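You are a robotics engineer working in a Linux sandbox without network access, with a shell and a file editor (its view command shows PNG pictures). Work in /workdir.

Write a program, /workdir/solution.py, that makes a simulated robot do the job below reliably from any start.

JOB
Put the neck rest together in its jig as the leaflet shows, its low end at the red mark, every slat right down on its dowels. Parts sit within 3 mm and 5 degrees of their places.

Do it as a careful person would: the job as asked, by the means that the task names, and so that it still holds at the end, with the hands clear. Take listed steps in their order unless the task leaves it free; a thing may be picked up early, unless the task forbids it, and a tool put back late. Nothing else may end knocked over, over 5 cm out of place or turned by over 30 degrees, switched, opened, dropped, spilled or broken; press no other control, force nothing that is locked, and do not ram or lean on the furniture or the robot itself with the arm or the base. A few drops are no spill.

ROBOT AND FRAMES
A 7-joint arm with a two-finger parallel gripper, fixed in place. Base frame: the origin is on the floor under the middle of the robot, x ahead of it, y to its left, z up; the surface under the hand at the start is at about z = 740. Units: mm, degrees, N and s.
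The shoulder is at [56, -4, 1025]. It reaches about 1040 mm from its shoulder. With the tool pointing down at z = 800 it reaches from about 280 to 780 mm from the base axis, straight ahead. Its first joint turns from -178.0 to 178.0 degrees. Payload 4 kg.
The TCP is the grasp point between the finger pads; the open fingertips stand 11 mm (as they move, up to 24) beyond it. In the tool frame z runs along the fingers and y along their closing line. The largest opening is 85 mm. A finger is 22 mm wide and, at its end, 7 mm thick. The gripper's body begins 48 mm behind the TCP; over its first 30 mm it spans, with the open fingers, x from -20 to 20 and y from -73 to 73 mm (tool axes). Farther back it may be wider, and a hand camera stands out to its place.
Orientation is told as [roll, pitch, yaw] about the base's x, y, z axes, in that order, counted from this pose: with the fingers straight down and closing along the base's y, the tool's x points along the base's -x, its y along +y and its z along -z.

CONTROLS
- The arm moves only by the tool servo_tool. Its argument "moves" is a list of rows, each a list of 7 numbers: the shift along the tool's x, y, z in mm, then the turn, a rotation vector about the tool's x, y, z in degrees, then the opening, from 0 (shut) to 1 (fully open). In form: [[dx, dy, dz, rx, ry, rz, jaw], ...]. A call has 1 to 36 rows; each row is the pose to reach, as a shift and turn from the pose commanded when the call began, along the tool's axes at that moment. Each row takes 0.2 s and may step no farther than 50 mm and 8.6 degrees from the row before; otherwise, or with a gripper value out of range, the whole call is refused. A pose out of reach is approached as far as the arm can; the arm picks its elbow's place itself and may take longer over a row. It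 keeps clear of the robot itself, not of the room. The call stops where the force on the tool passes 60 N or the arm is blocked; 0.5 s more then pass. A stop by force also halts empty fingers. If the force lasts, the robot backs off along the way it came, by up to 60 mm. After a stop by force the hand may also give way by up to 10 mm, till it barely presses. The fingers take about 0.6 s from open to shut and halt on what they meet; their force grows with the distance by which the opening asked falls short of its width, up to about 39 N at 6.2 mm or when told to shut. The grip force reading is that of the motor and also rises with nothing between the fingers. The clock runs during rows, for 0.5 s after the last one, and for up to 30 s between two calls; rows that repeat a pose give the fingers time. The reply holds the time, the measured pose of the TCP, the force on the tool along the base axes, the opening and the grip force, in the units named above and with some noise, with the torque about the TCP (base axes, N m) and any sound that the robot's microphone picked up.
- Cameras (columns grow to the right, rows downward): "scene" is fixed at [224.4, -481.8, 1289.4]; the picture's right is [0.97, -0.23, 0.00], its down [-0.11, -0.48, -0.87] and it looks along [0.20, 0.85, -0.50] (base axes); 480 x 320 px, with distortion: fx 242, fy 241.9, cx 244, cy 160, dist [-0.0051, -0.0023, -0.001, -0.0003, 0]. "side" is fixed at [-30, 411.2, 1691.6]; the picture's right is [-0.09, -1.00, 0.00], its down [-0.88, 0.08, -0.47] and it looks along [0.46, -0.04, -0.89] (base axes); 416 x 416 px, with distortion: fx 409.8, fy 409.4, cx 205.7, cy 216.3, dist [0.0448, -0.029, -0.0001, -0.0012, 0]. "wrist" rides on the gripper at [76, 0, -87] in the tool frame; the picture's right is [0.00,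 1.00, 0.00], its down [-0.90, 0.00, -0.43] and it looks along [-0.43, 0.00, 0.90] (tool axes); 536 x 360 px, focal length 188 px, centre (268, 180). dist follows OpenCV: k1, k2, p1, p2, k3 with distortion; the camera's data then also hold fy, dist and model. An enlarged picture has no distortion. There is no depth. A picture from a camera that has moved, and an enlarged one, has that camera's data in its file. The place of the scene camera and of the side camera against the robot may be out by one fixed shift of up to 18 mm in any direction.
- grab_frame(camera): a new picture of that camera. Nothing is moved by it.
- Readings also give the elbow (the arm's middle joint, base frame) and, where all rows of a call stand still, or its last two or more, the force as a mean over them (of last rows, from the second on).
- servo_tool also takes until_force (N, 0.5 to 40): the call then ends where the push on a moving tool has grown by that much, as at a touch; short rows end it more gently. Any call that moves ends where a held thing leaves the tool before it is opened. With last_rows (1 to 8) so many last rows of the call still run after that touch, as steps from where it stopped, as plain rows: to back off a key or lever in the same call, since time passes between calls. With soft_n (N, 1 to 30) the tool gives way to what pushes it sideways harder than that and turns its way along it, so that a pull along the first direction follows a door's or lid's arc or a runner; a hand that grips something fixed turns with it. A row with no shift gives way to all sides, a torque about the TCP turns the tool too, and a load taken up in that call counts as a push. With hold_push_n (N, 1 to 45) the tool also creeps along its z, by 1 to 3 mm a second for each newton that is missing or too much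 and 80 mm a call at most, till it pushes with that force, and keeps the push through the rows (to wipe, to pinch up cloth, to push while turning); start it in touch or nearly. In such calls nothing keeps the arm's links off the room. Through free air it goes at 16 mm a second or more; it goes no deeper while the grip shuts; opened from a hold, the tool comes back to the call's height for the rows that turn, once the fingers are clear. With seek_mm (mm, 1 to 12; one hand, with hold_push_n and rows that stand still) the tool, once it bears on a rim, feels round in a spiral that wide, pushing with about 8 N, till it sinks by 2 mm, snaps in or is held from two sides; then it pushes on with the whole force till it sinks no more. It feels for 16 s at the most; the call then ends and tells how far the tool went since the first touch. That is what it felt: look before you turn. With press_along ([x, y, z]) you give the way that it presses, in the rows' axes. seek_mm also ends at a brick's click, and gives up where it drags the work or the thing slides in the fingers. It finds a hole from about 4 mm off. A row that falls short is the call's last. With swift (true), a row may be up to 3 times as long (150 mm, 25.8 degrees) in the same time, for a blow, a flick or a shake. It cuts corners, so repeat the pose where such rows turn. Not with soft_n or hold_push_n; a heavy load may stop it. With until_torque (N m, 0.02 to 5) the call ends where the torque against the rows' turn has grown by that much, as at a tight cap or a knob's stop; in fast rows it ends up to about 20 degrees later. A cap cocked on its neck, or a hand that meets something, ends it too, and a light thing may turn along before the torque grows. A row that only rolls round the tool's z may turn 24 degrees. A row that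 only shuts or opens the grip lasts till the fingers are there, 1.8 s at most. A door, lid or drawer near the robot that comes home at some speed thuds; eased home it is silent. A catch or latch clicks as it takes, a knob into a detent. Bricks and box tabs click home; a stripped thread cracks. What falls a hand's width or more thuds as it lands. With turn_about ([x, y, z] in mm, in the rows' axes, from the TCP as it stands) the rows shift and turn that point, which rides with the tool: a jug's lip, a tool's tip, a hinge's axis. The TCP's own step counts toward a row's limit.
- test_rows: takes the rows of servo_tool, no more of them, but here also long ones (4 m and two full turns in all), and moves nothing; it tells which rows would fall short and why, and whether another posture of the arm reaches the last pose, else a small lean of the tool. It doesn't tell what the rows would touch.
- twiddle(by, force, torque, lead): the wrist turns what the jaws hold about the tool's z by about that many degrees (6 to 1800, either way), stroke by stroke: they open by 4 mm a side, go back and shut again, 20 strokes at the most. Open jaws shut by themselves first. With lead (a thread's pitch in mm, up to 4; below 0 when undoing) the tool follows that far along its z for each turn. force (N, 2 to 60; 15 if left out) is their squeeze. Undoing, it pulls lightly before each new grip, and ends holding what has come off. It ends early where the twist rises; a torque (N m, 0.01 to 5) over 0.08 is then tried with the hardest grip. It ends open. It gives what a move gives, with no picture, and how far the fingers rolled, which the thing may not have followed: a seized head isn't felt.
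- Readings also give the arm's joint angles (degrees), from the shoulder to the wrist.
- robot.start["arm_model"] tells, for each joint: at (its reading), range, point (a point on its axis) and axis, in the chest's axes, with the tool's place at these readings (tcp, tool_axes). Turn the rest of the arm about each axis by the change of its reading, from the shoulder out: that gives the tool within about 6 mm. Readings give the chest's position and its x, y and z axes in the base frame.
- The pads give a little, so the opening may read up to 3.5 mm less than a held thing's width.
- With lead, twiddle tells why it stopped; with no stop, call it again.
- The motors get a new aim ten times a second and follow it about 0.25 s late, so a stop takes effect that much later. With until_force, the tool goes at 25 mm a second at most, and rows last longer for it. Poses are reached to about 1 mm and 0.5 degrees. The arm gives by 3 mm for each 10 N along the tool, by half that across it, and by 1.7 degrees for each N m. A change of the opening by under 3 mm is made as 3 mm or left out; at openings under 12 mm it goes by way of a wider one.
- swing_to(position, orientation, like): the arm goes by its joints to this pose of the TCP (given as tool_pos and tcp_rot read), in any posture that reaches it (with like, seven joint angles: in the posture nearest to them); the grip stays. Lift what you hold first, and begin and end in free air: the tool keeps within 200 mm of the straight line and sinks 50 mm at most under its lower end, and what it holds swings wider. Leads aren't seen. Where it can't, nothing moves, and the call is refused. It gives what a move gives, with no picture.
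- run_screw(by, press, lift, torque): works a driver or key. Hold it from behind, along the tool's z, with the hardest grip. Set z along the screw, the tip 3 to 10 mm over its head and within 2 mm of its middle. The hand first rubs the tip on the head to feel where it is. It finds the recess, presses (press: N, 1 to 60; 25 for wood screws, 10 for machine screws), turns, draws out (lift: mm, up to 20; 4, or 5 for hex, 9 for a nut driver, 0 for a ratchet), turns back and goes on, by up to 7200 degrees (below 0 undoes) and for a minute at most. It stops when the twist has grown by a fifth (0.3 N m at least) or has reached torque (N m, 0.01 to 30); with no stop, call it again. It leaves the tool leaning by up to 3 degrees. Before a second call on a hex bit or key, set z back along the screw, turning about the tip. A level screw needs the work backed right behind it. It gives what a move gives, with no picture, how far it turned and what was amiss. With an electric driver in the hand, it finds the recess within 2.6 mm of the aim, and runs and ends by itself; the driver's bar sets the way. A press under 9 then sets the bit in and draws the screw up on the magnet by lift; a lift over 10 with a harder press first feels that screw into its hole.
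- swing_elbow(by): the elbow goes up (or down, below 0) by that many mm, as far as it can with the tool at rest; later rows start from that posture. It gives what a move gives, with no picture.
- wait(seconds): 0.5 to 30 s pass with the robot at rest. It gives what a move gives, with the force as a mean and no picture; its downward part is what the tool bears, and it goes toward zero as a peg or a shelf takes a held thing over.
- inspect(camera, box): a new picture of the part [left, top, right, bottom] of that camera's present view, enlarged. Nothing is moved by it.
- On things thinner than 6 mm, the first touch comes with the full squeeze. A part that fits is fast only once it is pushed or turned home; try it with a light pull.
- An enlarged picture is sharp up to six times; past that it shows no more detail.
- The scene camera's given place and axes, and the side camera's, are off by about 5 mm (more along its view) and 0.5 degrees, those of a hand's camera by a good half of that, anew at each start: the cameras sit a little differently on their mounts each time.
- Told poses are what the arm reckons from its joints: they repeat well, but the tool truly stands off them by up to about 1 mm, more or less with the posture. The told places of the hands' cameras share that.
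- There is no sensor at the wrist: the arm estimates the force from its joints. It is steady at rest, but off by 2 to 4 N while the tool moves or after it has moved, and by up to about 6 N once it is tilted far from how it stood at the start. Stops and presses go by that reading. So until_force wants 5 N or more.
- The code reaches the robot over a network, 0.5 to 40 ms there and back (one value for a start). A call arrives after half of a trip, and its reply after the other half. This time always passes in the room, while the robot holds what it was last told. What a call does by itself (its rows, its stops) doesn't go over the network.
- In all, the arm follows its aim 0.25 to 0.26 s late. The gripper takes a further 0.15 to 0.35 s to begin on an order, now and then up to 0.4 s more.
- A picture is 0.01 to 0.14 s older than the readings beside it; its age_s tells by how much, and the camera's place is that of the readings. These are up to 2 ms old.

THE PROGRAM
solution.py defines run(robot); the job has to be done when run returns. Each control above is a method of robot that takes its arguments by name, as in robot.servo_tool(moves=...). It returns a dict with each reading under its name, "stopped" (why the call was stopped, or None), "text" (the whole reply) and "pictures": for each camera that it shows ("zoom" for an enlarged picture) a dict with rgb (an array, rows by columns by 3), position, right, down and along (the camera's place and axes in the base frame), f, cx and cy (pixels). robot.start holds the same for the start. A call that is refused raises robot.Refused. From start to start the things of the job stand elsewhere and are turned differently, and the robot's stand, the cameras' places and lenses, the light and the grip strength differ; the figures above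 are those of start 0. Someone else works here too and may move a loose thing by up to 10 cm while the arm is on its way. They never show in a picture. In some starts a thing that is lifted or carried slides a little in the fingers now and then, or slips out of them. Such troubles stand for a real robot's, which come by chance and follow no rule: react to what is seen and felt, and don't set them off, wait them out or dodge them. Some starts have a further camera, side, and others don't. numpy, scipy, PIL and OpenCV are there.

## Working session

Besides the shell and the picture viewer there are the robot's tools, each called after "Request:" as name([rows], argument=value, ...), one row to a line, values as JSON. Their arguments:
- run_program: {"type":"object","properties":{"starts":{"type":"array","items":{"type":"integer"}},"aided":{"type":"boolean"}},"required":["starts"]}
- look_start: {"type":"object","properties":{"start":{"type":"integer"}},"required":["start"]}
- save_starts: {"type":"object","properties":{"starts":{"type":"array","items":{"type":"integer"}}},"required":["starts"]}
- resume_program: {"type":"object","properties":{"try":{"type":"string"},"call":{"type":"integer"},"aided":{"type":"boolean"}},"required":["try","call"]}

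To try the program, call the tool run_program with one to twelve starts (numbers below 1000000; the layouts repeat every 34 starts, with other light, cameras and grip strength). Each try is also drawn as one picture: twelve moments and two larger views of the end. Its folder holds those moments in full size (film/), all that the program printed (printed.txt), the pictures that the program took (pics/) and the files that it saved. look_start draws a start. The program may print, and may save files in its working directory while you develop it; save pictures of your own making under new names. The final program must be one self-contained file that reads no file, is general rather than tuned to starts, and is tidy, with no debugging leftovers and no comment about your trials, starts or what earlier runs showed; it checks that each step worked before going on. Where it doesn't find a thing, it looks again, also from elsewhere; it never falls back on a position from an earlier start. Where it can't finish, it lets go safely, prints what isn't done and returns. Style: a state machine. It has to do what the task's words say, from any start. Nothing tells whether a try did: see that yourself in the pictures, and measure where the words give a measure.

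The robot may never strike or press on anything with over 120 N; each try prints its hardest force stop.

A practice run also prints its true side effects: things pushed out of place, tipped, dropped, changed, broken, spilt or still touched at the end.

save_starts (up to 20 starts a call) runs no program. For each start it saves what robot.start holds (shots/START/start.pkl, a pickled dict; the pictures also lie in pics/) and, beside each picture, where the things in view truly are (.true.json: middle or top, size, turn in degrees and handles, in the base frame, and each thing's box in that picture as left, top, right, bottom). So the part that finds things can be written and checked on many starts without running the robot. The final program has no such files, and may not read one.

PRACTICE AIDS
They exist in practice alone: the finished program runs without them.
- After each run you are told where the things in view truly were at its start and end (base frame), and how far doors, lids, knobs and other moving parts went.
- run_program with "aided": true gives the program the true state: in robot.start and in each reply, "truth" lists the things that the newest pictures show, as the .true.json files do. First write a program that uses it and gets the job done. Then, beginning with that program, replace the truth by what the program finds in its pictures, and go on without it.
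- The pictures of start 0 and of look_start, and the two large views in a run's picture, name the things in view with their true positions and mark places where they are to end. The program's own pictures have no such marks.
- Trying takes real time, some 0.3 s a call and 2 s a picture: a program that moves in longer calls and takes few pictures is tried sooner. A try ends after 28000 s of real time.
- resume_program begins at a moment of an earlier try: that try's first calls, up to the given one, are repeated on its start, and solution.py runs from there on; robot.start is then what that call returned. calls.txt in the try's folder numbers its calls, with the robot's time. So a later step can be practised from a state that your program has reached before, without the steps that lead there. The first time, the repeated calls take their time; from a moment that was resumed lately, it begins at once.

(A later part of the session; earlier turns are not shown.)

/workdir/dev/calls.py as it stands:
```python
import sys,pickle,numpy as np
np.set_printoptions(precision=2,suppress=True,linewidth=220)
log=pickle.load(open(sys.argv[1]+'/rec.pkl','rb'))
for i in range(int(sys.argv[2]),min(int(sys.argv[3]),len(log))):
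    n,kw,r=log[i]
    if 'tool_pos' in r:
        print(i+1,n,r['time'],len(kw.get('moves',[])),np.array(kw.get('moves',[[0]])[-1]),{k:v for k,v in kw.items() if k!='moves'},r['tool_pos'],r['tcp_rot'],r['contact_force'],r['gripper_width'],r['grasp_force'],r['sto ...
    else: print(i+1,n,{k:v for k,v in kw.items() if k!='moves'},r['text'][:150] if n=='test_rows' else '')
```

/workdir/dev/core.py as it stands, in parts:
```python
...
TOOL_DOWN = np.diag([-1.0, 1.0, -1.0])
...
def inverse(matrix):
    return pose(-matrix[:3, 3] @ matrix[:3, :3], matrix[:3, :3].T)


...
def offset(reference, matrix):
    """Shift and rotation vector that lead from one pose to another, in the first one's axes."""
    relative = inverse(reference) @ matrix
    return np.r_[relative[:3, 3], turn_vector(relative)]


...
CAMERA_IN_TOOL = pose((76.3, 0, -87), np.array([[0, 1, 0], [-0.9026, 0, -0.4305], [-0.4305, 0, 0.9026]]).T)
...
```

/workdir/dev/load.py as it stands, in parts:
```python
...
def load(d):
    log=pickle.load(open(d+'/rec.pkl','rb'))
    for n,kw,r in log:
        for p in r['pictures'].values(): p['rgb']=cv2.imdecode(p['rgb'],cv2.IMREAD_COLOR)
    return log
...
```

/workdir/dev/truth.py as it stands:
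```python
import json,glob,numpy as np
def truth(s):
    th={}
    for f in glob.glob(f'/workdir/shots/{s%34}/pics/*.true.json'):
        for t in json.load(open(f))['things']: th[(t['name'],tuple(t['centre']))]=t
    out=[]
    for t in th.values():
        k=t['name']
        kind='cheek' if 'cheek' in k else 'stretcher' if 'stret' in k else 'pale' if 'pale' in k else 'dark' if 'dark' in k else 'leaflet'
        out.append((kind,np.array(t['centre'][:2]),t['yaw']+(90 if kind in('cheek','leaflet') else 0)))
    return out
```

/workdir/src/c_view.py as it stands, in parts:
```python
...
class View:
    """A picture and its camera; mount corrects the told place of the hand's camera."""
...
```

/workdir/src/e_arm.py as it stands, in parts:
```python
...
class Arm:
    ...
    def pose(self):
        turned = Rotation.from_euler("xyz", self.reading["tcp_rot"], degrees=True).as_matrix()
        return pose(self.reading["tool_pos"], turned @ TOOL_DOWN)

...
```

Request:
run_program(starts=[2,3,4,5,7,10,12,14], aided=true)

```text
start 2: the program crashed; ended at 121 s after 69 calls; force stops 0; side effects: none; picture: runs/016_start2/film.png
truly, at the start (base frame, mm): notched stretcher middle [296.0, 485.0, 754.0], turned 50.0 degrees; notched stretcher middle [241.0, 494.0, 754.0], turned 45.0 degrees; dowelled cheek middle [136.0, 617.0, 793.0], turned -44.0 degrees; dowelled cheek middle [69.0, 679.0, 793.0], turned -61.0 degrees; pale drilled slat middle [510.0, 182.0, 747.0], turned 36.0 degrees; dark drilled slat middle [705.0, 108.0, 747.0], turned 37.0 degrees; pale drilled slat middle [579.0, 156.0, 747.0], turned 45.0 degrees; pale drilled slat middle [589.0, 94.0, 747.0], turned 43.0 degrees; pale drilled slat middle [259.0, 588.0, 747.0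], turned 50.0 degrees; dark drilled slat middle [168.0, 585.0, 747.0], turned 45.0 degrees; pale drilled slat middle [719.0, -7.0, 747.0], turned -124.0 degrees
truly, at the end (base frame, mm): notched stretcher middle [456.0, 386.0, 766.0], turned -45.0 degrees; notched stretcher middle [357.0, 287.0, 766.0], turned -45.0 degrees; dowelled cheek middle [136.0, 617.0, 793.0], turned -44.0 degrees; dowelled cheek middle [69.0, 679.0, 793.0], turned -61.0 degrees; pale drilled slat middle [510.0, 182.0, 747.0], turned 36.0 degrees; dark drilled slat middle [705.0, 108.0, 747.0], turned 37.0 degrees; pale drilled slat middle [579.0, 156.0, 747.0], turned 45.0 degrees; pale drilled slat middle [589.0, 94.0, 747.0], turned 43.0 degrees; pale drilled slat middle [259.0, 588.0, 747.0], turned 50.0 degrees; dark drilled slat middle [168.0, 585.0, 747.0], turned 45.0 degrees; pale drilled slat middle [719.0, -7.0, 747.0], turned -124.0 degrees
solution.py:1092: RuntimeWarning: invalid value encountered in arccos
  debug("HELD", job.part.kind, apply(held, Z * job.part.shape.height / 2), bearing(held[:3, 0]), np.degrees(np.arccos(held[2, 2])))
Trouble: 2 approach a move fell short (out of reach or blocked)
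Traceback (most recent call last):
  File "solution.py", line 1114, in run
    _run(rec)
    ~~~~^^^^^
  File "solution.py", line 1080, in run
    Assembly(robot).run()
    ~~~~~~~~~~~~~~~~~~~^^
  File "solution.py", line 1065, in run
    state = state()
  File "solution.py", line 1051, in recover
    spot = (self.part.pose if self.grip is None else self.held)[:3, 3] * (1, 1, 0) + Z * (self.bench + 20)
            ^^^^^^^^^^^^^^
AttributeError: 'NoneType' object has no attribute 'pose'

start 3: the program ran to its end; ended at 290 s after 149 calls; force stops 0; side effects: none; picture: runs/016_start3/film.png
truly, at the start (base frame, mm): notched stretcher middle [355.0, 459.0, 754.0], turned 41.0 degrees; notched stretcher middle [289.0, 469.0, 754.0], turned -136.0 degrees; dowelled cheek middle [179.0, 590.0, 793.0], turned -46.0 degrees; dowelled cheek middle [192.0, 734.0, 793.0], turned -51.0 degrees; pale drilled slat middle [615.0, 207.0, 747.0], turned -133.0 degrees; dark drilled slat middle [758.0, 67.0, 747.0], turned -130.0 degrees; pale drilled slat middle [640.0, 157.0, 747.0], turned 45.0 degrees; pale drilled slat middle [748.0, 185.0, 747.0], turned 41.0 degrees; pale drilled slat middle [260.0, 528.0, 747.0], turned 47.0 degrees; dark drilled slat middle [233.0, 574.0, 747.0], turned 45.0 degrees; pale drilled slat middle [835.0, 25.0, 747.0], turned 46.0 degrees
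truly, at the end (base frame, mm): notched stretcher middle [375.0, 452.0, 753.0], turned 45.0 degrees; notched stretcher middle [527.0, 385.0, 766.0], turned 135.0 degrees; dowelled cheek middle [179.0, 590.0, 793.0], turned -46.0 degrees; dowelled cheek middle [192.0, 734.0, 793.0], turned -51.0 degrees; pale drilled slat middle [615.0, 207.0, 747.0], turned -133.0 degrees; dark drilled slat middle [758.0, 67.0, 747.0], turned -130.0 degrees; pale drilled slat middle [640.0, 157.0, 747.0], turned 45.0 degrees; pale drilled slat middle [748.0, 185.0, 747.0], turned 41.0 degrees; pale drilled slat middle [260.0, 528.0, 747.0], turned 47.0 degrees; dark drilled slat middle [233.0, 574.0, 747.0], turned 45.0 degrees; pale drilled slat middle [835.0, 25.0, 747.0], turned 46.0 degrees; leaflet middle [668.0, 590.0, 873.0], turned -28.0 degrees
Trouble: 0 carry it slipped out of the fingers
solution.py:1092: RuntimeWarning: invalid value encountered in arccos
  debug("HELD", job.part.kind, apply(held, Z * job.part.shape.height / 2), bearing(held[:3, 0]), np.degrees(np.arccos(held[2, 2])))
Trouble: 0 release a move fell short (out of reach or blocked)
Trouble: 0 approach the part is no longer where it was seen
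Trouble: 0 approach the part is no longer where it was seen
Trouble: 0 approach the part is no longer where it was seen
Trouble: 0 approach the part is no longer where it was seen

start 4: the program ran to its end; ended at 480 s after 284 calls; force stops 0; side effects: none; picture: runs/016_start4/film.png
truly, at the start (base frame, mm): notched stretcher middle [321.0, 511.0, 754.0], turned 41.0 degrees; notched stretcher middle [293.0, 559.0, 754.0], turned 49.0 degrees; dowelled cheek middle [183.0, 668.0, 793.0], turned -41.0 degrees; dowelled cheek middle [153.0, 744.0, 793.0], turned -40.0 degrees; pale drilled slat middle [630.0, 279.0, 747.0], turned 44.0 degrees; dark drilled slat middle [715.0, 142.0, 747.0], turned 43.0 degrees; pale drilled slat middle [628.0, 198.0, 747.0], turned 47.0 degrees; pale drilled slat middle [623.0, 121.0, 747.0], turned 44.0 degrees; pale drilled slat middle [312.0, 649.0, 747.0], turned 43.0 degrees; dark drilled slat middle [197.0, 609.0, 747.0], turned 45.0 degrees; pale drilled slat middle [796.0, 72.0, 747.0], turned 30.0 degrees
truly, at the end (base frame, mm): notched stretcher middle [491.0, 421.0, 766.0], turned -45.0 degrees; notched stretcher middle [392.0, 322.0, 766.0], turned -45.0 degrees; dowelled cheek middle [513.0, 301.0, 805.0], turned -45.0 degrees; dowelled cheek middle [372.0, 442.0, 805.0], turned -45.0 degrees; pale drilled slat middle [360.0, 289.0, 793.0], turned -45.0 degrees; dark drilled slat middle [495.0, 424.0, 847.0], turned -45.0 degrees; pale drilled slat middle [440.0, 370.0, 820.0], turned -45.0 degrees; pale drilled slat middle [524.0, 453.0, 851.0], turned -45.0 degrees; pale drilled slat middle [414.0, 344.0, 807.0], turned -45.0 degrees; dark drilled slat middle [387.0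, 317.0, 798.0], turned -45.0 degrees; pale drilled slat middle [467.0, 396.0, 835.0], turned -45.0 degrees; leaflet middle [669.0, 607.0, 873.0], turned -47.0 degrees
solution.py:1092: RuntimeWarning: invalid value encountered in arccos
  debug("HELD", job.part.kind, apply(held, Z * job.part.shape.height / 2), bearing(held[:3, 0]), np.degrees(np.arccos(held[2, 2])))
Trouble: 10 carry it slipped out of the fingers

start 5: the program ran to its end; ended at 436 s after 261 calls; force stops 0; side effects: none; picture: runs/016_start5/film.png
truly, at the start (base frame, mm): notched stretcher middle [430.0, 16.0, 754.0], turned 0.0 degrees; notched stretcher middle [435.0, 69.0, 754.0], turned -1.0 degrees; dowelled cheek middle [425.0, 240.0, 793.0], turned -88.0 degrees; dowelled cheek middle [461.0, 314.0, 793.0], turned -84.0 degrees; pale drilled slat middle [429.0, -333.0, 747.0], turned -4.0 degrees; dark drilled slat middle [437.0, -515.0, 747.0], turned 178.0 degrees; pale drilled slat middle [499.0, -406.0, 747.0], turned 2.0 degrees; pale drilled slat middle [470.0, -458.0, 747.0], turned 0.0 degrees; pale drilled slat middle [457.0, 128.0, 747.0], turned -2.0 degrees; dark drilled slat middle [470.0, 191.0, 747.0], turned 0.0 degrees; pale drilled slat middle [433.0, -628.0, 747.0], turned 20.0 degrees; leaflet middle [812.0, -44.0, 873.0], turned -88.0 degrees
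truly, at the end (base frame, mm): notched stretcher middle [405.0, -150.0, 766.0], turned -90.0 degrees; notched stretcher middle [545.0, -150.0, 766.0], turned -90.0 degrees; dowelled cheek middle [475.0, -250.0, 805.0], turned -90.0 degrees; dowelled cheek middle [475.0, -50.0, 805.0], turned -90.0 degrees; pale drilled slat middle [358.0, -149.0, 793.0], turned -90.0 degrees; dark drilled slat middle [549.0, -150.0, 847.0], turned 90.0 degrees; pale drilled slat middle [472.0, -150.0, 820.0], turned -90.0 degrees; pale drilled slat middle [509.0, -150.0, 835.0], turned -90.0 degrees; pale drilled slat middle [435.0, -150.0, 807.0], turned -90.0 degrees; dark drilled slat middle [397.0, -149.0, 798.0], turned -90.0 degrees; pale drilled slat middle [590.0, -150.0, 851.0], turned -90.0 degrees; leaflet middle [812.0, -44.0, 873.0], turned -88.0 degrees
solution.py:1092: RuntimeWarning: invalid value encountered in arccos
  debug("HELD", job.part.kind, apply(held, Z * job.part.shape.height / 2), bearing(held[:3, 0]), np.degrees(np.arccos(held[2, 2])))

start 7: the program ran to its end; ended at 302 s after 149 calls; force stops 0; side effects: none; picture: runs/016_start7/film.png
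truly, at the start (base frame, mm): notched stretcher middle [469.0, 178.0, 754.0], turned -6.0 degrees; notched stretcher middle [457.0, 223.0, 754.0], turned 0.0 degrees; dowelled cheek middle [466.0, 402.0, 793.0], turned -87.0 degrees; dowelled cheek middle [457.0, 468.0, 793.0], turned -86.0 degrees; pale drilled slat middle [452.0, -199.0, 747.0], turned -2.0 degrees; dark drilled slat middle [455.0, -363.0, 747.0], turned -1.0 degrees; pale drilled slat middle [456.0, -262.0, 747.0], turned 1.0 degrees; pale drilled slat middle [470.0, -308.0, 747.0], turned 0.0 degrees; pale drilled slat middle [437.0, 269.0, 747.0], turned -1.0 degrees; dark drilled slat middle [446.0, 344.0, 747.0], turned 3.0 degrees; pale drilled slat middle [503.0, -462.0, 747.0], turned -19.0 degrees
truly, at the end (base frame, mm): notched stretcher middle [508.0, 60.0, 765.0], turned 82.0 degrees; notched stretcher middle [545.0, 17.0, 771.0], turned 90.0 degrees; dowelled cheek middle [466.0, 402.0, 793.0], turned -87.0 degrees; dowelled cheek middle [457.0, 468.0, 793.0], turned -86.0 degrees; pale drilled slat middle [452.0, -199.0, 747.0], turned -2.0 degrees; dark drilled slat middle [455.0, -363.0, 747.0], turned -1.0 degrees; pale drilled slat middle [456.0, -262.0, 747.0], turned 1.0 degrees; pale drilled slat middle [470.0, -308.0, 747.0], turned 0.0 degrees; pale drilled slat middle [437.0, 269.0, 747.0], turned -1.0 degrees; dark drilled slat middle [446.0, 344.0, 747.0], turned 3.0 degrees; pale drilled slat middle [503.0, -462.0, 747.0], turned -19.0 degrees; leaflet middle [852.0, 62.0, 873.0], turned -94.0 degrees
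solution.py:1092: RuntimeWarning: invalid value encountered in arccos
  debug("HELD", job.part.kind, apply(held, Z * job.part.shape.height / 2), bearing(held[:3, 0]), np.degrees(np.arccos(held[2, 2])))
Trouble: 0 carry it slipped out of the fingers
Trouble: 0 approach the part is no longer where it was seen
Trouble: 0 release it is not right down

start 10: the program ran to its end; ended at 83 s after 47 calls; force stops 0; side effects: wj stretcher1 is still touched; picture: runs/016_start10/film.png
truly, at the start (base frame, mm): notched stretcher middle [419.0, 29.0, 754.0], turned -3.0 degrees; notched stretcher middle [487.0, 78.0, 754.0], turned -3.0 degrees; dowelled cheek middle [470.0, 244.0, 793.0], turned -87.0 degrees; dowelled cheek middle [471.0, 338.0, 793.0], turned -98.0 degrees; pale drilled slat middle [502.0, -326.0, 747.0], turned -167.0 degrees; dark drilled slat middle [510.0, -544.0, 747.0], turned -6.0 degrees; pale drilled slat middle [534.0, -410.0, 747.0], turned 0.0 degrees; pale drilled slat middle [498.0, -457.0, 747.0], turned -1.0 degrees; pale drilled slat middle [474.0, 126.0, 747.0], turned 1.0 degrees; dark drilled slat middle [443.0, 189.0, 747.0], turned -177.0 degrees; pale drilled slat middle [433.0, -618.0, 747.0], turned 2.0 degrees
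truly, at the end (base frame, mm): notched stretcher middle [419.0, 29.0, 754.0], turned -3.0 degrees; notched stretcher middle [545.0, -148.0, 771.0], turned -90.0 degrees; dowelled cheek middle [470.0, 244.0, 793.0], turned -87.0 degrees; dowelled cheek middle [471.0, 338.0, 793.0], turned -98.0 degrees; pale drilled slat middle [502.0, -326.0, 747.0], turned -167.0 degrees; dark drilled slat middle [510.0, -544.0, 747.0], turned -6.0 degrees; pale drilled slat middle [534.0, -410.0, 747.0], turned 0.0 degrees; pale drilled slat middle [498.0, -457.0, 747.0], turned -1.0 degrees; pale drilled slat middle [474.0, 126.0, 747.0], turned 1.0 degrees; dark drilled slat middle [443.0, 189.0, 747.0], turned -177.0 degrees; pale drilled slat middle [433.0, -618.0, 747.0], turned 2.0 degrees; leaflet middle [796.0, -123.0, 873.0], turned -100.0 degrees
solution.py:1092: RuntimeWarning: invalid value encountered in arccos
  debug("HELD", job.part.kind, apply(held, Z * job.part.shape.height / 2), bearing(held[:3, 0]), np.degrees(np.arccos(held[2, 2])))
Trouble: 0 insert it does not go in

start 12: the program ran to its end; ended at 485 s after 285 calls; force stops 0; side effects: none; picture: runs/016_start12/film.png
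truly, at the start (base frame, mm): notched stretcher middle [344.0, 459.0, 754.0], turned 38.0 degrees; notched stretcher middle [290.0, 486.0, 754.0], turned 45.0 degrees; dowelled cheek middle [220.0, 635.0, 793.0], turned -43.0 degrees; dowelled cheek middle [132.0, 676.0, 793.0], turned -61.0 degrees; pale drilled slat middle [549.0, 146.0, 747.0], turned 46.0 degrees; dark drilled slat middle [729.0, 66.0, 747.0], turned 46.0 degrees; pale drilled slat middle [614.0, 121.0, 747.0], turned 45.0 degrees; pale drilled slat middle [676.0, 98.0, 747.0], turned 46.0 degrees; pale drilled slat middle [218.0, 487.0, 747.0], turned 44.0 degrees; dark drilled slat middle [179.0, 530.0, 747.0], turned 45.0 degrees; pale drilled slat middle [747.0, -49.0, 747.0], turned 37.0 degrees
truly, at the end (base frame, mm): notched stretcher middle [492.0, 350.0, 766.0], turned -45.0 degrees; notched stretcher middle [393.0, 251.0, 766.0], turned -45.0 degrees; dowelled cheek middle [513.0, 230.0, 805.0], turned -45.0 degrees; dowelled cheek middle [372.0, 372.0, 805.0], turned -45.0 degrees; pale drilled slat middle [360.0, 219.0, 793.0], turned -45.0 degrees; dark drilled slat middle [495.0, 354.0, 847.0], turned -45.0 degrees; pale drilled slat middle [414.0, 273.0, 807.0], turned -45.0 degrees; pale drilled slat middle [467.0, 326.0, 835.0], turned -45.0 degrees; pale drilled slat middle [440.0, 300.0, 820.0], turned -45.0 degrees; dark drilled slat middle [387.0, 246.0, 798.0], turned -45.0 degrees; pale drilled slat middle [524.0, 383.0, 851.0], turned -45.0 degrees
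solution.py:1092: RuntimeWarning: invalid value encountered in arccos
  debug("HELD", job.part.kind, apply(held, Z * job.part.shape.height / 2), bearing(held[:3, 0]), np.degrees(np.arccos(held[2, 2])))
Trouble: 10 approach the part is no longer where it was seen
Trouble: 10 release a move fell short (out of reach or blocked)
Trouble: 10 choose no pale part can be taken

start 14: the program ran to its end; ended at 467 s after 266 calls; force stops 0; side effects: none; picture: runs/016_start14/film.png
truly, at the start (base frame, mm): notched stretcher middle [420.0, 70.0, 754.0], turned 3.0 degrees; notched stretcher middle [470.0, 129.0, 754.0], turned 0.0 degrees; dowelled cheek middle [477.0, 300.0, 793.0], turned -90.0 degrees; dowelled cheek middle [566.0, 340.0, 793.0], turned -92.0 degrees; pale drilled slat middle [541.0, -296.0, 747.0], turned 0.0 degrees; dark drilled slat middle [484.0, -473.0, 747.0], turned 3.0 degrees; pale drilled slat middle [477.0, -346.0, 747.0], turned -2.0 degrees; pale drilled slat middle [502.0, -412.0, 747.0], turned 176.0 degrees; pale drilled slat middle [523.0, 171.0, 747.0], turned -179.0 degrees; dark drilled slat middle [536.0, 255.0, 747.0], turned -1.0 degrees; pale drilled slat middle [503.0, -553.0, 747.0], turned 11.0 degrees; leaflet middle [826.0, -106.0, 873.0], turned -91.0 degrees
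truly, at the end (base frame, mm): notched stretcher middle [545.0, -100.0, 766.0], turned -90.0 degrees; notched stretcher middle [405.0, -100.0, 766.0], turned -90.0 degrees; dowelled cheek middle [475.0, -200.0, 805.0], turned -90.0 degrees; dowelled cheek middle [475.0, 0.0, 805.0], turned -90.0 degrees; pale drilled slat middle [359.0, -99.0, 793.0], turned -90.0 degrees; dark drilled slat middle [550.0, -101.0, 847.0], turned -90.0 degrees; pale drilled slat middle [473.0, -100.0, 820.0], turned -90.0 degrees; pale drilled slat middle [510.0, -100.0, 835.0], turned 90.0 degrees; pale drilled slat middle [436.0, -100.0, 807.0], turned 90.0 degrees; dark drilled slat middle [398.0, -100.0, 798.0], turned -90.0 degrees; pale drilled slat middle [591.0, -101.0, 851.0], turned -90.0 degrees; leaflet middle [826.0, -106.0, 873.0], turned -91.0 degrees
solution.py:1092: RuntimeWarning: invalid value encountered in arccos
  debug("HELD", job.part.kind, apply(held, Z * job.part.shape.height / 2), bearing(held[:3, 0]), np.degrees(np.arccos(held[2, 2])))
Trouble: 7 approach the part is no longer where it was seen
```

```bash
cd /workdir && for s in 2 3 7 10 12 14 4; do echo "=== $s"; grep -h "jig" runs/016_start$s/debug.txt | cut -c1-150; grep -h -A3 "TROUBLE" runs/016_start$s/debug.txt | sed -e 's/| elbow.*chest axes: [^|]*//' | cut -c1-420 | head -14; done
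```

```text
=== 2
[18] jig0 [407.09 336.56 751.96] 44.88 [ 0.83  0.66 -0.16  0.11  0.13  0.02] [0.65 0.66]
[21] jig [407.09 336.56 751.69] 44.88 [0.83 0.59 0.09 0.11 0.13 0.02] [0.65 0.66]
[69] TROUBLE approach a move fell short (out of reach or blocked) time: 120.5 | tool_pos: [267.2, 402.2, 964.3] | tcp_rot: [0.0, 15.7, 152.2] | contact_force: [1.8, -2.4, 0.9] | moment: [0.45, 0.1, -0.07] | gripper_width: 30.1 | grasp_force: 0.1 | joint angles: [111.3, 35.6, 62.5, 93.0, -16.9, 67.2, -76.0] 
=== 3
[19] jig0 [476.65 336.01 752.47] 44.95 [-1.36 -0.43  3.35  0.06  0.1   0.02] [0.66 0.66]
[22] jig [476.66 336.   751.81] 44.95 [-1.36 -0.57  3.97  0.06  0.1   0.03] [0.66 0.66]
[39] TROUBLE carry it slipped out of the fingers time: 73.0 | tool_pos: [391.3, 439.8, 813.7] | tcp_rot: [0.3, 18.0, -160.4] | contact_force: [-1.0, -1.5, -1.5] | moment: [0.27, -0.23, 0.02] | gripper_width: 0.0 | grasp_force: 30.7 | joint angles: [83.6, 44.5, 38.4, 100.5, -30.2, 30.2, -13.1] | stopped in row 8: the held thing left the tool; the commanded pose is now the measured one
[39] HELD stretcher [398.29 441.48 793.45] 20.12 0.68
[40] spot [398.33 441.47 759.81]
[55] survey [('pale', [-19.0, 289.0, -12.0]), ('dark', [-6.0, 341.0, -12.0]), ('stretcher', [-40.0, 228.0, -12.0]), ('cheek', [-31.0, 390.0, -12.0]), ('cheek', [79.0, 483.0, -12.0]), ('stretcher', [8.0, 155.0, -12.0]), ('dark', [8.0, -389.0, -12.0]), ('pale', [-11.0, -242.0, -12.0]), ('pale', [33.0, -473.0, -12.0]), ('pale', [85.0, -298.0, -12.0]), ('pale', [6.0, -189.0, -12.0])] []
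--
[73] TROUBLE release a move fell short (out of reach or blocked) time: 133.3 | tool_pos: [520.6, 389.9, 816.1] | tcp_rot: [0.0, 17.2, 135.1] | contact_force: [0.0, 0.2, -2.3] | mean force: [-0.08, 0.19, -2.16] | moment: [0.01, -0.16, 0.04] | gripper_width: 23.9 | grasp_force: 0.0 | joint angles: [71.7, 60.6, 50.9, 70.3, -28.7, 63.1, -72.5] 
[74] spot [287.64 468.89 759.81]
[90] survey [('pale', [-19.0, 289.0, -12.0]), ('dark', [-6.0, 341.0, -12.0]), ('stretcher', [72.0, -8.0, -12.0]), ('cheek', [-32.0, 390.0, -12.0]), ('cheek', [79.0, 483.0, -12.0]), ('stretcher', [8.0, 155.0, -12.0]), ('dark', [8.0, -389.0, -12.0]), ('pale', [-11.0, -242.0, -12.0]), ('pale', [85.0, -299.0, -12.0]), ('pale', [33.0, -473.0, -12.0]), ('pale', [6.0, -189.0, -12.0])] []
[90] == step 0 stretcher [373.08 451.64 739.81] [-7.45  0.   38.33] 20.0 23.01 True
--
[92] TROUBLE approach the part is no longer where it was seen time: 174.4 | tool_pos: [368.0, 445.9, 906.8] | tcp_rot: [0.2, 18.0, -134.8] | contact_force: [-1.4, -0.2, -0.7] | mean force: [-1.26, 0.11, -0.84] | moment: [0.09, -0.18, -0.14] | gripper_width: 20.0 | grasp_force: 0.1 | joint angles: [78.4, 30.4, 30.7, 100.4, -20.8, 36.4, 6.6] 
[93] spot [373.58 450.52 759.81]
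[109] survey [('pale', [-19.0, 289.0, -12.0]), ('dark', [-6.0, 341.0, -12.0]), ('cheek', [79.0, 483.0, -12.0]), ('cheek', [-32.0, 390.0, -12.0]), ('stretcher', [72.0, -4.0, -12.0]), ('stretcher', [8.0, 155.0, -12.0]), ('dark', [9.0, -389.0, -12.0]), ('pale', [-10.0, -242.0, -12.0]), ('pale', [85.0, -298.0, -12.0]), ('pale', [34.0, -473.0, -12.0]), ('pale', [7.0, -189.0, -12.0])] []
[109] == step 0 stretcher [373.02 451.83 739.81] [-7.45  0.   38.33] 20.0 23.01 True
=== 7
[19] jig0 [474.26   0.81 752.71] 0.14 [ 1.31  2.17 -0.69 -0.1   0.17  0.08] [0.68 0.66]
[22] jig [474.23   0.82 751.7 ] 0.14 [ 1.3   1.91  0.26 -0.1   0.18  0.08] [0.68 0.66]
[55] TROUBLE carry it slipped out of the fingers time: 112.9 | tool_pos: [529.7, 23.1, 814.7] | tcp_rot: [0.4, 18.2, -105.0] | contact_force: [-1.0, 1.5, 0.4] | moment: [-0.29, -0.19, 0.05] | gripper_width: 0.0 | grasp_force: 23.2 | joint angles: [-33.4, 44.3, -37.7, 103.9, 12.8, 35.4, 69.9] | stopped in row 17: the held thing left the tool; the commanded pose is now the measured one
[55] HELD stretcher [532.48  29.73 794.14] -104.82 nan
[56] spot [532.55  29.81 759.7 ]
[89] survey [('dark', [-28.0, 343.0, -12.0]), ('pale', [-37.0, 269.0, -12.0]), ('stretcher', [-18.0, 222.0, -12.0]), ('cheek', [-8.0, 402.0, -12.0]), ('cheek', [-17.0, 467.0, -12.0]), ('dark', [-21.0, -362.0, -12.0]), ('pale', [-6.0, -308.0, -12.0]), ('pale', [28.0, -461.0, -12.0]), ('pale', [-19.0, -261.0, -12.0]), ('stretcher', [35.0, 57.0, -12.0])] ['pale']
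--
[93] TROUBLE approach the part is no longer where it was seen time: 196.1 | tool_pos: [447.7, 221.9, 803.7] | tcp_rot: [0.0, 17.5, 179.6] | contact_force: [0.2, 0.6, 0.3] | mean force: [0.41, 0.73, -0.04] | moment: [-0.21, 0.15, 0.14] | gripper_width: 25.9 | grasp_force: 0.2 | joint angles: [49.2, 33.1, 16.8, 120.9, 5.7, 13.0, -41.9] 
[94] spot [452.51 223.54 759.7 ]
[127] survey [('pale', [-38.0, 269.0, -12.0]), ('dark', [-29.0, 344.0, -12.0]), ('stretcher', [-71.0, 215.0, -12.0]), ('cheek', [-8.0, 402.0, -12.0]), ('cheek', [-17.0, 467.0, -12.0]), ('dark', [-21.0, -363.0, -12.0]), ('pale', [28.0, -462.0, -12.0]), ('pale', [-6.0, -308.0, -12.0]), ('pale', [-20.0, -262.0, -12.0])] ['stretcher', 'pale']
[127] == step 0 stretcher [403.18 215.78 739.7 ] [ 7.45 -0.   34.33] 26.0 2.84 True
--
[148] TROUBLE release it is not right down time: 301.8 | tool_pos: [544.2, 13.3, 839.2] | tcp_rot: [-0.2, 4.1, -90.4] | contact_force: [-0.5, -0.2, -2.6] | mean force: [-0.58, -0.2, -2.11] | moment: [0.08, -0.1, 0.13] | gripper_width: 0.0 | grasp_force: 23.4 | joint angles: [-33.8, 52.3, -58.6, 94.1, 45.5, 60.5, 52.3] 
=== 10
[19] jig0 [ 474.27 -149.95  753.29] -0.2 [-0.34 -0.45 -2.82  0.02  0.04 -0.04] [0.6  0.64]
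[22] jig [ 474.23 -149.96  751.22] -0.2 [-0.31 -0.99 -0.88  0.03  0.03 -0.04] [0.6  0.64]
[46] TROUBLE insert it does not go in time: 83.2 | tool_pos: [546.2, -142.4, 790.7] | tcp_rot: [-0.1, 18.0, 89.9] | contact_force: [3.1, 1.1, 12.2] | moment: [-0.01, 0.01, 0.01] | gripper_width: 16.0 | grasp_force: 35.9 | joint angles: [150.0, -49.0, 144.5, 98.4, 58.4, 54.4, -127.2] 
[46] HELD stretcher [ 545.96 -149.8   770.24] 89.87 nan
[46]    truth notched stretcher in part [1.8  0.96 0.76] in tool [-1.48  0.96 -1.28] -90.0 2
=== 12
[19] jig0 [440.97 301.26 752.24] 44.93 [-3.07 -0.89 -3.29  0.18  0.13  0.  ] [0.72 0.66]
[22] jig [440.96 301.26 751.61] 44.93 [-3.08 -1.06 -2.71  0.18  0.13  0.01] [0.72 0.66]
[233] TROUBLE approach the part is no longer where it was seen time: 394.7 | tool_pos: [740.2, -52.4, 790.0] | tcp_rot: [0.0, 18.4, -143.4] | contact_force: [1.1, 0.6, 0.2] | mean force: [1.26, 0.45, 0.01] | moment: [-0.26, 0.17, 0.05] | gripper_width: 40.0 | grasp_force: 0.1 | joint angles: [-7.5, 56.3, 6.3, 67.5, -26.0, 46.5, 63.5] 
[234] spot [742.4  -46.59 759.61]
[250] survey [('pale', [-83.0, -483.0, -12.0])] []
[250] == step 10 pale [723.73 -99.17 739.61] [-7.26  0.   27.75] 39.0 5.69 True
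--
[268] TROUBLE release a move fell short (out of reach or blocked) time: 455.0 | tool_pos: [517.2, 388.5, 905.2] | tcp_rot: [0.1, 18.3, 134.9] | contact_force: [2.1, 0.1, -0.3] | mean force: [2.01, 0.13, 0.02] | moment: [-0.29, 0.28, 0.0] | gripper_width: 0.0 | grasp_force: 18.6 | joint angles: [60.0, 47.8, 22.5, 64.8, 2.0, 69.7, -90.3] 
[269] spot [522.79 382.88 759.61]
[284] survey [('pale', [261.0, -158.0, -12.0])] []
[284] TROUBLE choose no pale part can be taken time: 484.1 | tool_pos: [669.9, -77.8, 1133.2] | tcp_rot: [0.3, 20.0, -134.9] | contact_force: [2.4, 0.4, -1.1] | mean force: [2.61, 0.19, -0.69] | moment: [-0.16, 0.22, 0.11] | gripper_width: 30.0 | grasp_force: 0.0 | joint angles: [-19.3, 36.2, -8.6, 43.3, -11.6, 89.7, 56.8] 
=== 14
[19] jig0 [474.87 -99.8  751.91] -0.12 [-0.68  0.38  2.77 -0.04  0.05  0.01] [0.67 0.66]
[22] jig [474.87 -99.8  751.6 ] -0.12 [-0.68  0.3   3.06 -0.04  0.05  0.01] [0.67 0.66]
[171] TROUBLE approach the part is no longer where it was seen time: 307.6 | tool_pos: [469.0, -345.4, 790.4] | tcp_rot: [0.3, 17.9, 178.1] | contact_force: [-0.8, -0.8, 1.9] | mean force: [-0.75, -0.83, 1.74] | moment: [0.14, -0.02, 0.1] | gripper_width: 40.0 | grasp_force: 0.0 | joint angles: [-64.2, 45.0, -25.9, 101.9, 14.0, 23.6, 33.2] 
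[172] spot [ 472.97 -346.76  759.6 ]
[188] survey [('dark', [10.0, -373.0, -12.0]), ('pale', [27.0, -312.0, -12.0]), ('pale', [29.0, -453.0, -12.0]), ('pale', [88.0, -202.0, -12.0])] []
[188] == step 7 pale [ 562.41 -302.08  739.6 ] [ 7.26 -0.   27.75] 39.0 2.66 True
=== 4
[19] jig0 [441.72 371.61 752.28] 45.01 [ 3.79  2.86 -0.14 -0.27  0.07  0.04] [0.67 0.66]
[22] jig [441.72 371.61 751.81] 45.01 [ 3.79  2.74  0.3  -0.27  0.07  0.04] [0.67 0.66]
[242] TROUBLE carry it slipped out of the fingers time: 403.6 | tool_pos: [617.5, 116.0, 868.2] | tcp_rot: [0.0, 17.9, -135.9] | contact_force: [0.3, 0.3, -2.9] | moment: [0.13, 0.07, -0.14] | gripper_width: 0.0 | grasp_force: 26.0 | joint angles: [5.5, 36.4, -0.3, 93.3, -18.0, 37.5, 51.5] | stopped in row 5: the held thing left the tool; the commanded pose is now the measured one
[242] HELD pale [622.24 120.76 847.69] 44.37 0.63
[243] spot [622.23 120.75 759.81]
[266] survey [('pale', [-50.0, -318.0, -12.0])] []
```

```bash
cd /workdir && cat runs/016_start10/debug.txt | cut -c1-200 | head -30; for s in 2 3 4 5 7 12 14; do echo == $s; grep -h "in hand" runs/016_start$s/debug.txt | awk '{ if ($NF>1.5) print }' | cut -c1-150; done
```

```text
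[19] jig0 [ 474.27 -149.95  753.29] -0.2 [-0.34 -0.45 -2.82  0.02  0.04 -0.04] [0.6  0.64]
[22] jig [ 474.23 -149.96  751.22] -0.2 [-0.31 -0.99 -0.88  0.03  0.03 -0.04] [0.6  0.64]
[30] survey [('pale', [-3.0, 274.0, -12.0]), ('dark', [-33.0, 336.0, -12.0]), ('stretcher', [-58.0, 176.0, -12.0]), ('stretcher', [10.0, 225.0, -12.0]), ('cheek', [-5.0, 486.0, -12.0]), ('cheek', [-6.
[30] == step 0 stretcher [485.07  75.4  739.22] [ 7.45 -0.   34.33] 26.0 2.49 True
[32] approach [-3.28 -0.84 -0.    0.   -0.    0.04] 0.37
[34] approach [-1.27 -0.47 -0.    0.   -0.    0.04] 0.37
[36] down [ 0.43 -0.98  0.3   0.12  0.1  -0.07] 26.0
[37] shut 16.0 35.7 [-0.8   1.14  2.29] [ 0.39 -1.07  0.08  0.02  0.   -0.07]
[38] taken [-0.62 -0.86 -0.    0.   -0.    0.05] 0.35 vs plan [ 0.05  0.27 -0.13 -0.    0.   -0.07] free [-0.31  0.   -0.69  0.    0.09 -0.01]
[38] HELD stretcher [490.07  77.23 753.14] 176.84 nan
[38]    truth notched stretcher in part [ 4.11 -0.54  0.86] in tool [-3.64 -0.54 -2.08] -3.0 0
[40] in hand [ 0.27 -0.07  0.95  0.04 -0.31 -0.02] 0.49 16.0 moved 0.31
[40] HELD stretcher [ 543.22 -150.8   791.84] 89.57 nan
[40]    truth notched stretcher in part [1.79 1.23 0.16] in tool [-1.65  1.23 -0.7 ] -90.0 0
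[43] entry [ 0.59  0.06 12.98 -0.29 -0.3  -0.17]
[44] insert True [ 0.66 -1.64  5.17 -0.29 -0.4  -0.17] [2.1 1.7 2.3] [149.7, -48.9, 144.5, 98.5, 58.1, 54.1, -127.1]
[45] in hand [ 0.97 -0.08  1.28  0.01 -2.15  0.16] 0.52 16.0 moved 2.85
[45] HELD stretcher [ 545.8  -149.66  770.39] 89.63 nan
[45]    truth notched stretcher in part [1.66 0.8  0.6 ] in tool [-1.39  0.8  -1.08] -90.0 2
[46] insert2 False [ 0.42 -1.75  5.02 -0.1   0.    0.07] [ 3.1  1.1 12.2]
[46] TROUBLE insert it does not go in time: 83.2 | tool_pos: [546.2, -142.4, 790.7] | tcp_rot: [-0.1, 18.0, 89.9] | contact_force: [3.1, 1.1, 12.2] | moment: [-0.01, 0.01, 0.01] | gripper_width: 16.0 
[46] HELD stretcher [ 545.96 -149.8   770.24] 89.87 nan
[46]    truth notched stretcher in part [1.8  0.96 0.76] in tool [-1.48  0.96 -1.28] -90.0 2
== 2
== 3
[64] in hand [-0.83 -0.01 -0.77  0.01  0.7   0.06] 0.55 16.0 moved 2.56
[70] in hand [-1.09 -0.   -0.33  0.01  0.64  0.06] 0.59 16.0 moved 2.44
== 4
[139] in hand [ 1.53 -0.07 -2.73  0.01  1.12  0.03] 0.25 28.7 moved 2.23
[142] in hand [ 1.45 -0.08 -2.86  0.02  1.    0.04] 0.26 28.7 moved 2.22
[218] in hand [ 1.32 -0.2  -3.32  0.04  2.12  0.04] 0.24 28.7 moved 4.48
[223] in hand [-1.32  0.06 -1.68 -0.01 -2.16  0.01] 0.35 28.7 moved 1.77
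== 5
[68] in hand [-0.8  -0.02  0.89  0.02  1.88  0.1 ] 0.53 16.1 moved 2.77
== 7
[142] in hand [12.28 -0.04  3.94  0.02 13.76  0.17] 0.1 15.8 moved 21.68
== 12
== 14
[159] in hand [ 0.13  0.02  1.13 -0.01 -2.31  0.12] 0.43 28.8 moved 5.07
[257] in hand [ 0.86  0.    0.74 -0.01  2.12 -0.19] 0.33 28.8 moved 2.16
```

```bash
cd /workdir && cat > dev/t3.py <<'P'
from load import *
for s in range(34):
    st=pickle.load(open(f'shots/{s}/start.pkl','rb'))
    p=st['pictures']['wrist']
    T=pose(st['tool_pos'],Rotation.from_euler('xyz',st['tcp_rot'],degrees=True).as_matrix()@TOOL_DOWN)
    v=View(p)
    print(s,offset(CAMERA_IN_TOOL,inverse(T)@v.told),p['f'],p['cx'],p['cy'],p['rgb'].shape,[k for k in p if k not in('rgb','f','cx','cy','position','right','down','along')],st['joint angles'])
P
python3 dev/t3.py; python3 dev/calls.py runs/016_start3 69 74 j; python3 dev/calls.py runs/016_start12 263 268 j;  python3 dev/calls.py runs/016_start2 64 69 j
```

```text
0 [-0.35 -0.34 -0.09 -0.05  0.04  0.05] 188.4 268.0 180.0 (360, 536, 3) ['age_s'] [-43.5, 23.1, -79.3, 89.5, 22.7, 86.1, 143.5]
1 [-0.63 -0.23 -0.22  0.02 -0.    0.02] 188.4 268.0 180.0 (360, 536, 3) ['age_s'] [34.8, 18.6, -8.6, 84.8, 2.8, 76.8, 136.3]
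2 [-0.2   0.31  0.04 -0.01  0.15  0.04] 188.4 268.0 180.0 (360, 536, 3) ['age_s'] [82.3, 21.6, -3.7, 87.7, 1.5, 70.8, 93.7]
3 [ 0.05 -0.17 -0.45  0.04 -0.11 -0.08] 188.4 268.0 180.0 (360, 536, 3) ['age_s'] [-9.4, 23.2, -46.6, 88.7, 17.2, 75.5, 140.8]
4 [ 0.2  -0.34 -0.09  0.01  0.06  0.07] 188.4 268.0 180.0 (360, 536, 3) ['age_s'] [-32.3, 23.8, -69.9, 86.2, 22.4, 85.4, 142.2]
5 [ 0.37 -0.18 -0.09  0.01  0.1  -0.01] 188.4 268.0 180.0 (360, 536, 3) ['age_s'] [-48.1, 43.6, -95.7, 88.3, 43.6, 95.1, 135.0]
6 [-0.2  -0.36 -0.17  0.05 -0.12 -0.01] 188.4 268.0 180.0 (360, 536, 3) ['age_s'] [69.5, 17.7, 0.2, 84.2, 0.0, 78.2, 110.7]
7 [ 0.33 -0.09 -0.27  0.04 -0.05  0.01] 188.4 268.0 180.0 (360, 536, 3) ['age_s'] [31.4, 25.8, -7.7, 70.4, 3.4, 84.0, 141.4]
8 [ 0.2   0.23  0.22 -0.01  0.   -0.04] 188.4 268.0 180.0 (360, 536, 3) ['age_s'] [-41.8, 19.3, 3.3, 87.1, -1.2, 73.6, -134.7]
9 [ 0.3  -0.36  0.05 -0.05 -0.07  0.02] 188.4 268.0 180.0 (360, 536, 3) ['age_s'] [42.0, 14.9, -3.4, 86.6, 0.9, 78.5, 134.5]
10 [ 0.25  0.3   0.18  0.07 -0.07  0.02] 188.4 268.0 180.0 (360, 536, 3) ['age_s'] [-1.1, 17.7, -36.4, 90.0, 10.7, 76.1, 143.1]
11 [-0.1  -0.18  0.14  0.04  0.13  0.07] 188.4 268.0 180.0 (360, 536, 3) ['age_s'] [-34.9, 24.2, -64.2, 88.8, 22.0, 80.8, 149.1]
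12 [ 0.3   0.09 -0.18  0.14  0.04  0.  ] 188.4 268.0 180.0 (360, 536, 3) ['age_s'] [65.9, 27.4, 0.4, 79.1, -0.2, 73.6, 114.5]
13 [0.   0.   0.22 0.12 0.   0.01] 188.4 268.0 180.0 (360, 536, 3) ['age_s'] [46.7, 16.0, -2.6, 89.7, 0.8, 74.3, 130.6]
14 [-0.4  -0.27  0.09 -0.02  0.09  0.03] 188.4 268.0 180.0 (360, 536, 3) ['age_s'] [-5.6, 26.7, 34.1, 73.6, -14.7, 84.1, -141.6]
15 [ 0.4   0.05  0.13 -0.03 -0.1   0.01] 188.4 268.0 180.0 (360, 536, 3) ['age_s'] [-55.3, 19.0, 3.2, 95.0, -1.1, 66.0, -121.2]
16 [ 0.    0.28 -0.01  0.11 -0.01 -0.04] 188.4 268.0 180.0 (360, 536, 3) ['age_s'] [13.7, 29.9, -25.9, 67.6, 12.7, 85.2, 142.3]
17 [-0.15 -0.27  0.09 -0.   -0.06 -0.15] 188.4 268.0 180.0 (360, 536, 3) ['age_s'] [53.0, 17.5, -2.7, 89.5, 0.8, 72.9, 124.1]
18 [-0.3  -0.    0.    0.01  0.08  0.01] 188.4 268.0 180.0 (360, 536, 3) ['age_s'] [-12.3, 26.7, 33.1, 71.7, -14.2, 85.5, -136.3]
19 [ 0.13  0.01 -0.14  0.06 -0.05  0.07] 188.4 268.0 180.0 (360, 536, 3) ['age_s'] [77.3, 15.1, 0.7, 90.1, -0.1, 74.8, 103.5]
20 [ 0.    0.64 -0.06  0.07  0.05 -0.03] 188.4 268.0 180.0 (360, 536, 3) ['age_s'] [44.9, 15.5, -1.5, 89.9, 0.4, 74.4, 133.5]
21 [-0.4   0.07  0.44  0.05  0.03  0.1 ] 188.4 268.0 180.0 (360, 536, 3) ['age_s'] [44.7, 12.0, -6.2, 94.8, 1.4, 73.2, 128.8]
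22 [-0.22 -0.12 -0.09 -0.1  -0.06  0.07] 188.4 268.0 180.0 (360, 536, 3) ['age_s'] [-32.9, 22.7, -62.1, 92.4, 20.6, 77.3, 148.1]
23 [-0.13 -0.3  -0.18 -0.04 -0.09 -0.17] 188.4 268.0 180.0 (360, 536, 3) ['age_s'] [-42.4, 49.0, -89.2, 84.1, 49.2, 93.2, 137.3]
24 [-0.4   0.18  0.09  0.13  0.11 -0.04] 188.4 268.0 180.0 (360, 536, 3) ['age_s'] [55.1, 28.6, 7.4, 80.2, -3.7, 71.5, 132.6]
25 [-0.03  0.49  0.12 -0.03  0.06  0.04] 188.4 268.0 180.0 (360, 536, 3) ['age_s'] [-6.2, 26.7, 34.3, 73.0, -14.7, 84.6, -141.1]
26 [-0.2   0.42 -0.06  0.04  0.04 -0.03] 188.4 268.0 180.0 (360, 536, 3) ['age_s'] [69.3, 22.3, 0.2, 80.5, 0.0, 77.1, 110.9]
27 [-0.4  -0.32 -0.26 -0.02  0.02 -0.04] 188.4 268.0 180.0 (360, 536, 3) ['age_s'] [90.5, 20.3, -0.4, 85.9, 0.2, 73.7, 89.1]
28 [ 0.08 -0.14 -0.18  0.16  0.02 -0.05] 188.4 268.0 180.0 (360, 536, 3) ['age_s'] [-1.5, 10.8, -39.2, 89.3, 6.9, 82.3, 141.9]
29 [ 0.    0.45  0.22  0.05  0.01 -0.05] 188.4 268.0 180.0 (360, 536, 3) ['age_s'] [-27.5, 24.7, -63.8, 89.7, 22.4, 79.7, 141.7]
30 [-0.52  0.22 -0.    0.01  0.1   0.06] 188.4 268.0 180.0 (360, 536, 3) ['age_s'] [66.1, 16.4, -0.6, 98.0, 0.2, 65.7, 113.3]
31 [-0.3   0.09 -0.18  0.02 -0.07  0.12] 188.4 268.0 180.0 (360, 536, 3) ['age_s'] [15.6, 28.7, -26.0, 76.9, 12.5, 77.2, 138.5]
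32 [0.3  0.4  0.08 0.06 0.07 0.01] 188.4 268.0 180.0 (360, 536, 3) ['age_s'] [57.2, 12.3, -1.0, 89.1, 0.2, 78.5, 121.8]
33 [ 0.4  -0.    0.    0.07  0.06  0.08] 188.4 268.0 180.0 (360, 536, 3) ['age_s'] [13.0, 23.1, -27.7, 81.0, 10.8, 78.5, 139.0]
70 inspect {'camera': 'wrist', 'box': [108, 0, 429, 216]} 
71 servo_tool 129.0 3 [-0.92  0.33  4.39 -0.05 -0.2  -0.1   0.  ] {'until_force': 22} [520.6, 391.4, 788.5] [0.0, 17.9, 135.1] [-4.1, 0.2, 11.0] 16.0 37.2 None [72.1, 63.3, 50.5, 70.8, -29.9, 60.5, -72.9]
72 servo_tool 131.6 4 [0.   0.   0.   0.   0.   0.   0.28] {} [520.6, 391.4, 788.5] [0.0, 17.9, 135.1] [-1.6, 0.4, -2.0] 23.9 0.0 None [72.1, 63.3, 50.5, 70.9, -29.8, 60.5, -73.0]
73 servo_tool 133.3 6 [ 11.06  -0.   -34.26  -0.     0.    -0.     0.28] {} [520.6, 389.9, 816.1] [0.0, 17.2, 135.1] [0.0, 0.2, -2.3] 23.9 0.0 None [71.7, 60.6, 50.9, 70.3, -28.7, 63.1, -72.5]
74 grab_frame {'camera': 'wrist'} 
264 servo_tool 447.5 4 [0.   0.   0.   0.   0.   0.   0.38] {} [517.5, 388.6, 878.7] [0.1, 18.3, 134.9] [0.9, -1.6, 1.6] 31.9 0.0 None [60.1, 49.4, 22.3, 66.7, 1.7, 66.3, -90.9]
265 servo_tool 448.8 4 [  6.91   0.04 -20.89  -0.     0.     0.     0.38] {} [517.2, 388.1, 900.7] [0.1, 18.3, 134.9] [0.8, -1.0, -0.1] 31.9 0.1 None [60.1, 48.0, 22.5, 65.2, 1.9, 69.1, -90.4]
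266 servo_tool 450.7 4 [0. 0. 0. 0. 0. 0. 0.] {} [517.1, 388.1, 900.7] [0.1, 18.3, 134.9] [0.8, -0.9, -0.1] 0.0 18.4 None [60.1, 48.0, 22.5, 65.2, 1.9, 69.1, -90.4]
267 servo_tool 453.7 12 [-8.01 -0.04 24.23  0.    0.    0.    0.  ] {'until_force': 15} [517.6, 388.5, 884.4] [-0.2, 18.3, 134.8] [-2.2, -3.5, 13.4] 0.0 14.0 None [60.1, 49.0, 22.4, 66.6, 1.7, 66.6, -90.9]
268 servo_tool 455.0 4 [  9.42  -0.1  -28.48   0.     0.     0.     0.  ] {} [517.2, 388.5, 905.2] [0.1, 18.3, 134.9] [2.1, 0.1, -0.3] 0.0 18.6 None [60.0, 47.8, 22.5, 64.8, 2.0, 69.7, -90.3]
65 servo_tool 115.5 11 [-7.54 -0.04 22.66  0.    0.    0.    0.  ] {'until_force': 15} [351.9, 291.8, 806.1] [0.1, 18.4, 135.0] [-0.2, -1.8, 1.8] 0.0 22.0 stopped in row 10: the force on the tool changed by as much as was asked; the commanded pose now lies on the row's line, as far along as the tool got [93.8, 47.9, 55.7, 111.3, -29.7, 42.2, -70.6]
66 servo_tool 116.8 4 [  9.47   0.05 -28.47   0.     0.    -0.     0.  ] {} [351.6, 292.4, 836.1] [0.0, 18.4, 135.0] [1.7, -1.1, 0.4] 0.0 24.0 None [95.7, 45.1, 58.8, 110.0, -26.6, 46.2, -72.0]
67 servo_tool 119.0 8 [ -32.37   -0.46 -155.75   -0.     -3.4     0.      0.47] {} [295.1, 348.3, 973.2] [-0.2, 15.1, 135.0] [1.1, -2.8, 0.3] 40.0 0.1 None [108.8, 34.8, 68.6, 95.8, -18.1, 70.4, -83.2]
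68 inspect {'camera': 'wrist', 'box': [124, 17, 411, 209]} 
69 servo_tool 120.5 20 [-304.45  -96.3   -35.53   25.83    2.11  -87.44    0.35] {} [267.2, 402.2, 964.3] [0.0, 15.7, 152.2] [1.8, -2.4, 0.9] 30.1 0.1 None [111.3, 35.6, 62.5, 93.0, -16.9, 67.2, -76.0]
```

```bash
cd /workdir && python3 - <<'P'
import pickle,numpy as np
np.set_printoptions(precision=1,suppress=True,linewidth=200)
log=pickle.load(open('runs/016_start2/rec.pkl','rb'))
print(log[67][0],log[67][2]['text'])
print(np.array(log[67][1]['moves'])[:8])
print(log[0][2]['arm_model'])
P
python3 dev/calls.py runs/016_start10 1 46 j | grep servo | awk '{print $1, $(NF-6),$(NF-5),$(NF-4),$(NF-3),$(NF-2),$(NF-1),$NF}'
```

```text
inspect 1.87 times; it has an f, cx and cy of its own
2 [11.1, 15.3, -19.5, 90.3, 5.3, 75.4, 54.8]
3 [17.8, 14.2, -10.0, 91.2, 2.3, 74.6, -1.9]
4 [-16.1, 2.4, 15.4, 120.3, -11.6, 45.0, 38.4]
6 [-23.2, 7.7, 14.4, 133.1, -32.1, 27.0, 64.2]
8 [52.7, 32.0, 65.5, 107.8, -11.6, 53.5, -70.7]
10 [11.3, 28.1, 48.0, 96.2, -25.1, 70.1, -26.7]
12 [1.5, 31.2, 31.2, 86.3, -11.2, 76.1, 30.5]
14 [-7.9, 22.9, 15.7, 96.3, -1.2, 61.4, 92.6]
16 [-38.9, 36.2, 6.3, 79.5, -19.5, 78.2, 135.4]
18 [-5.7, 17.9, 27.1, 123.0, -23.5, 34.6, 49.6]
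20 [-22.4, 32.4, 3.8, 123.8, -51.2, 12.2, 74.3]
21 [-27.6, 35.6, -3.2, 124.2, -53.6, 6.9, 77.5]
22 [-21.0, 30.9, 5.8, 123.8, -49.6, 13.9, 72.5]
23 [67.8, 9.4, 25.9, 81.0, 6.4, 79.1, -43.3]
25 [63.2, -5.4, 35.0, 94.5, 10.1, 76.9, -29.3]
27 [87.7, -40.0, 102.1, 58.8, 33.2, 93.5, 30.2]
29 [85.1, -53.9, 103.3, 35.6, 37.0, 97.0, 51.6]
31 [153.3, -21.4, 132.6, 122.4, 43.5, 32.1, -54.6]
33 [172.3, -32.6, 156.1, 127.3, 76.0, 17.4, -87.0]
35 [170.7, -33.1, 153.9, 127.2, 77.2, 18.6, -87.6]
36 [164.1, -41.5, 143.4, 128.3, 96.4, 27.2, -105.0]
37 [164.2, -41.5, 143.4, 128.3, 96.1, 27.2, -104.8]
39 [149.2, -46.6, 143.6, 98.1, 55.9, 56.1, -125.0]
41 [149.8, -48.1, 144.4, 98.3, 57.3, 54.9, -126.4]
42 [149.9, -48.1, 144.4, 98.2, 57.4, 55.4, -125.9]
43 [149.5, -47.9, 144.2, 98.6, 57.3, 54.6, -126.5]
44 [149.7, -48.9, 144.5, 98.5, 58.1, 54.1, -127.1]
46 [150.0, -49.0, 144.5, 98.4, 58.4, 54.4, -127.2]Traceback (most recent call last):
  File "<stdin>", line 5, in <module>
KeyError: 'moves'
```

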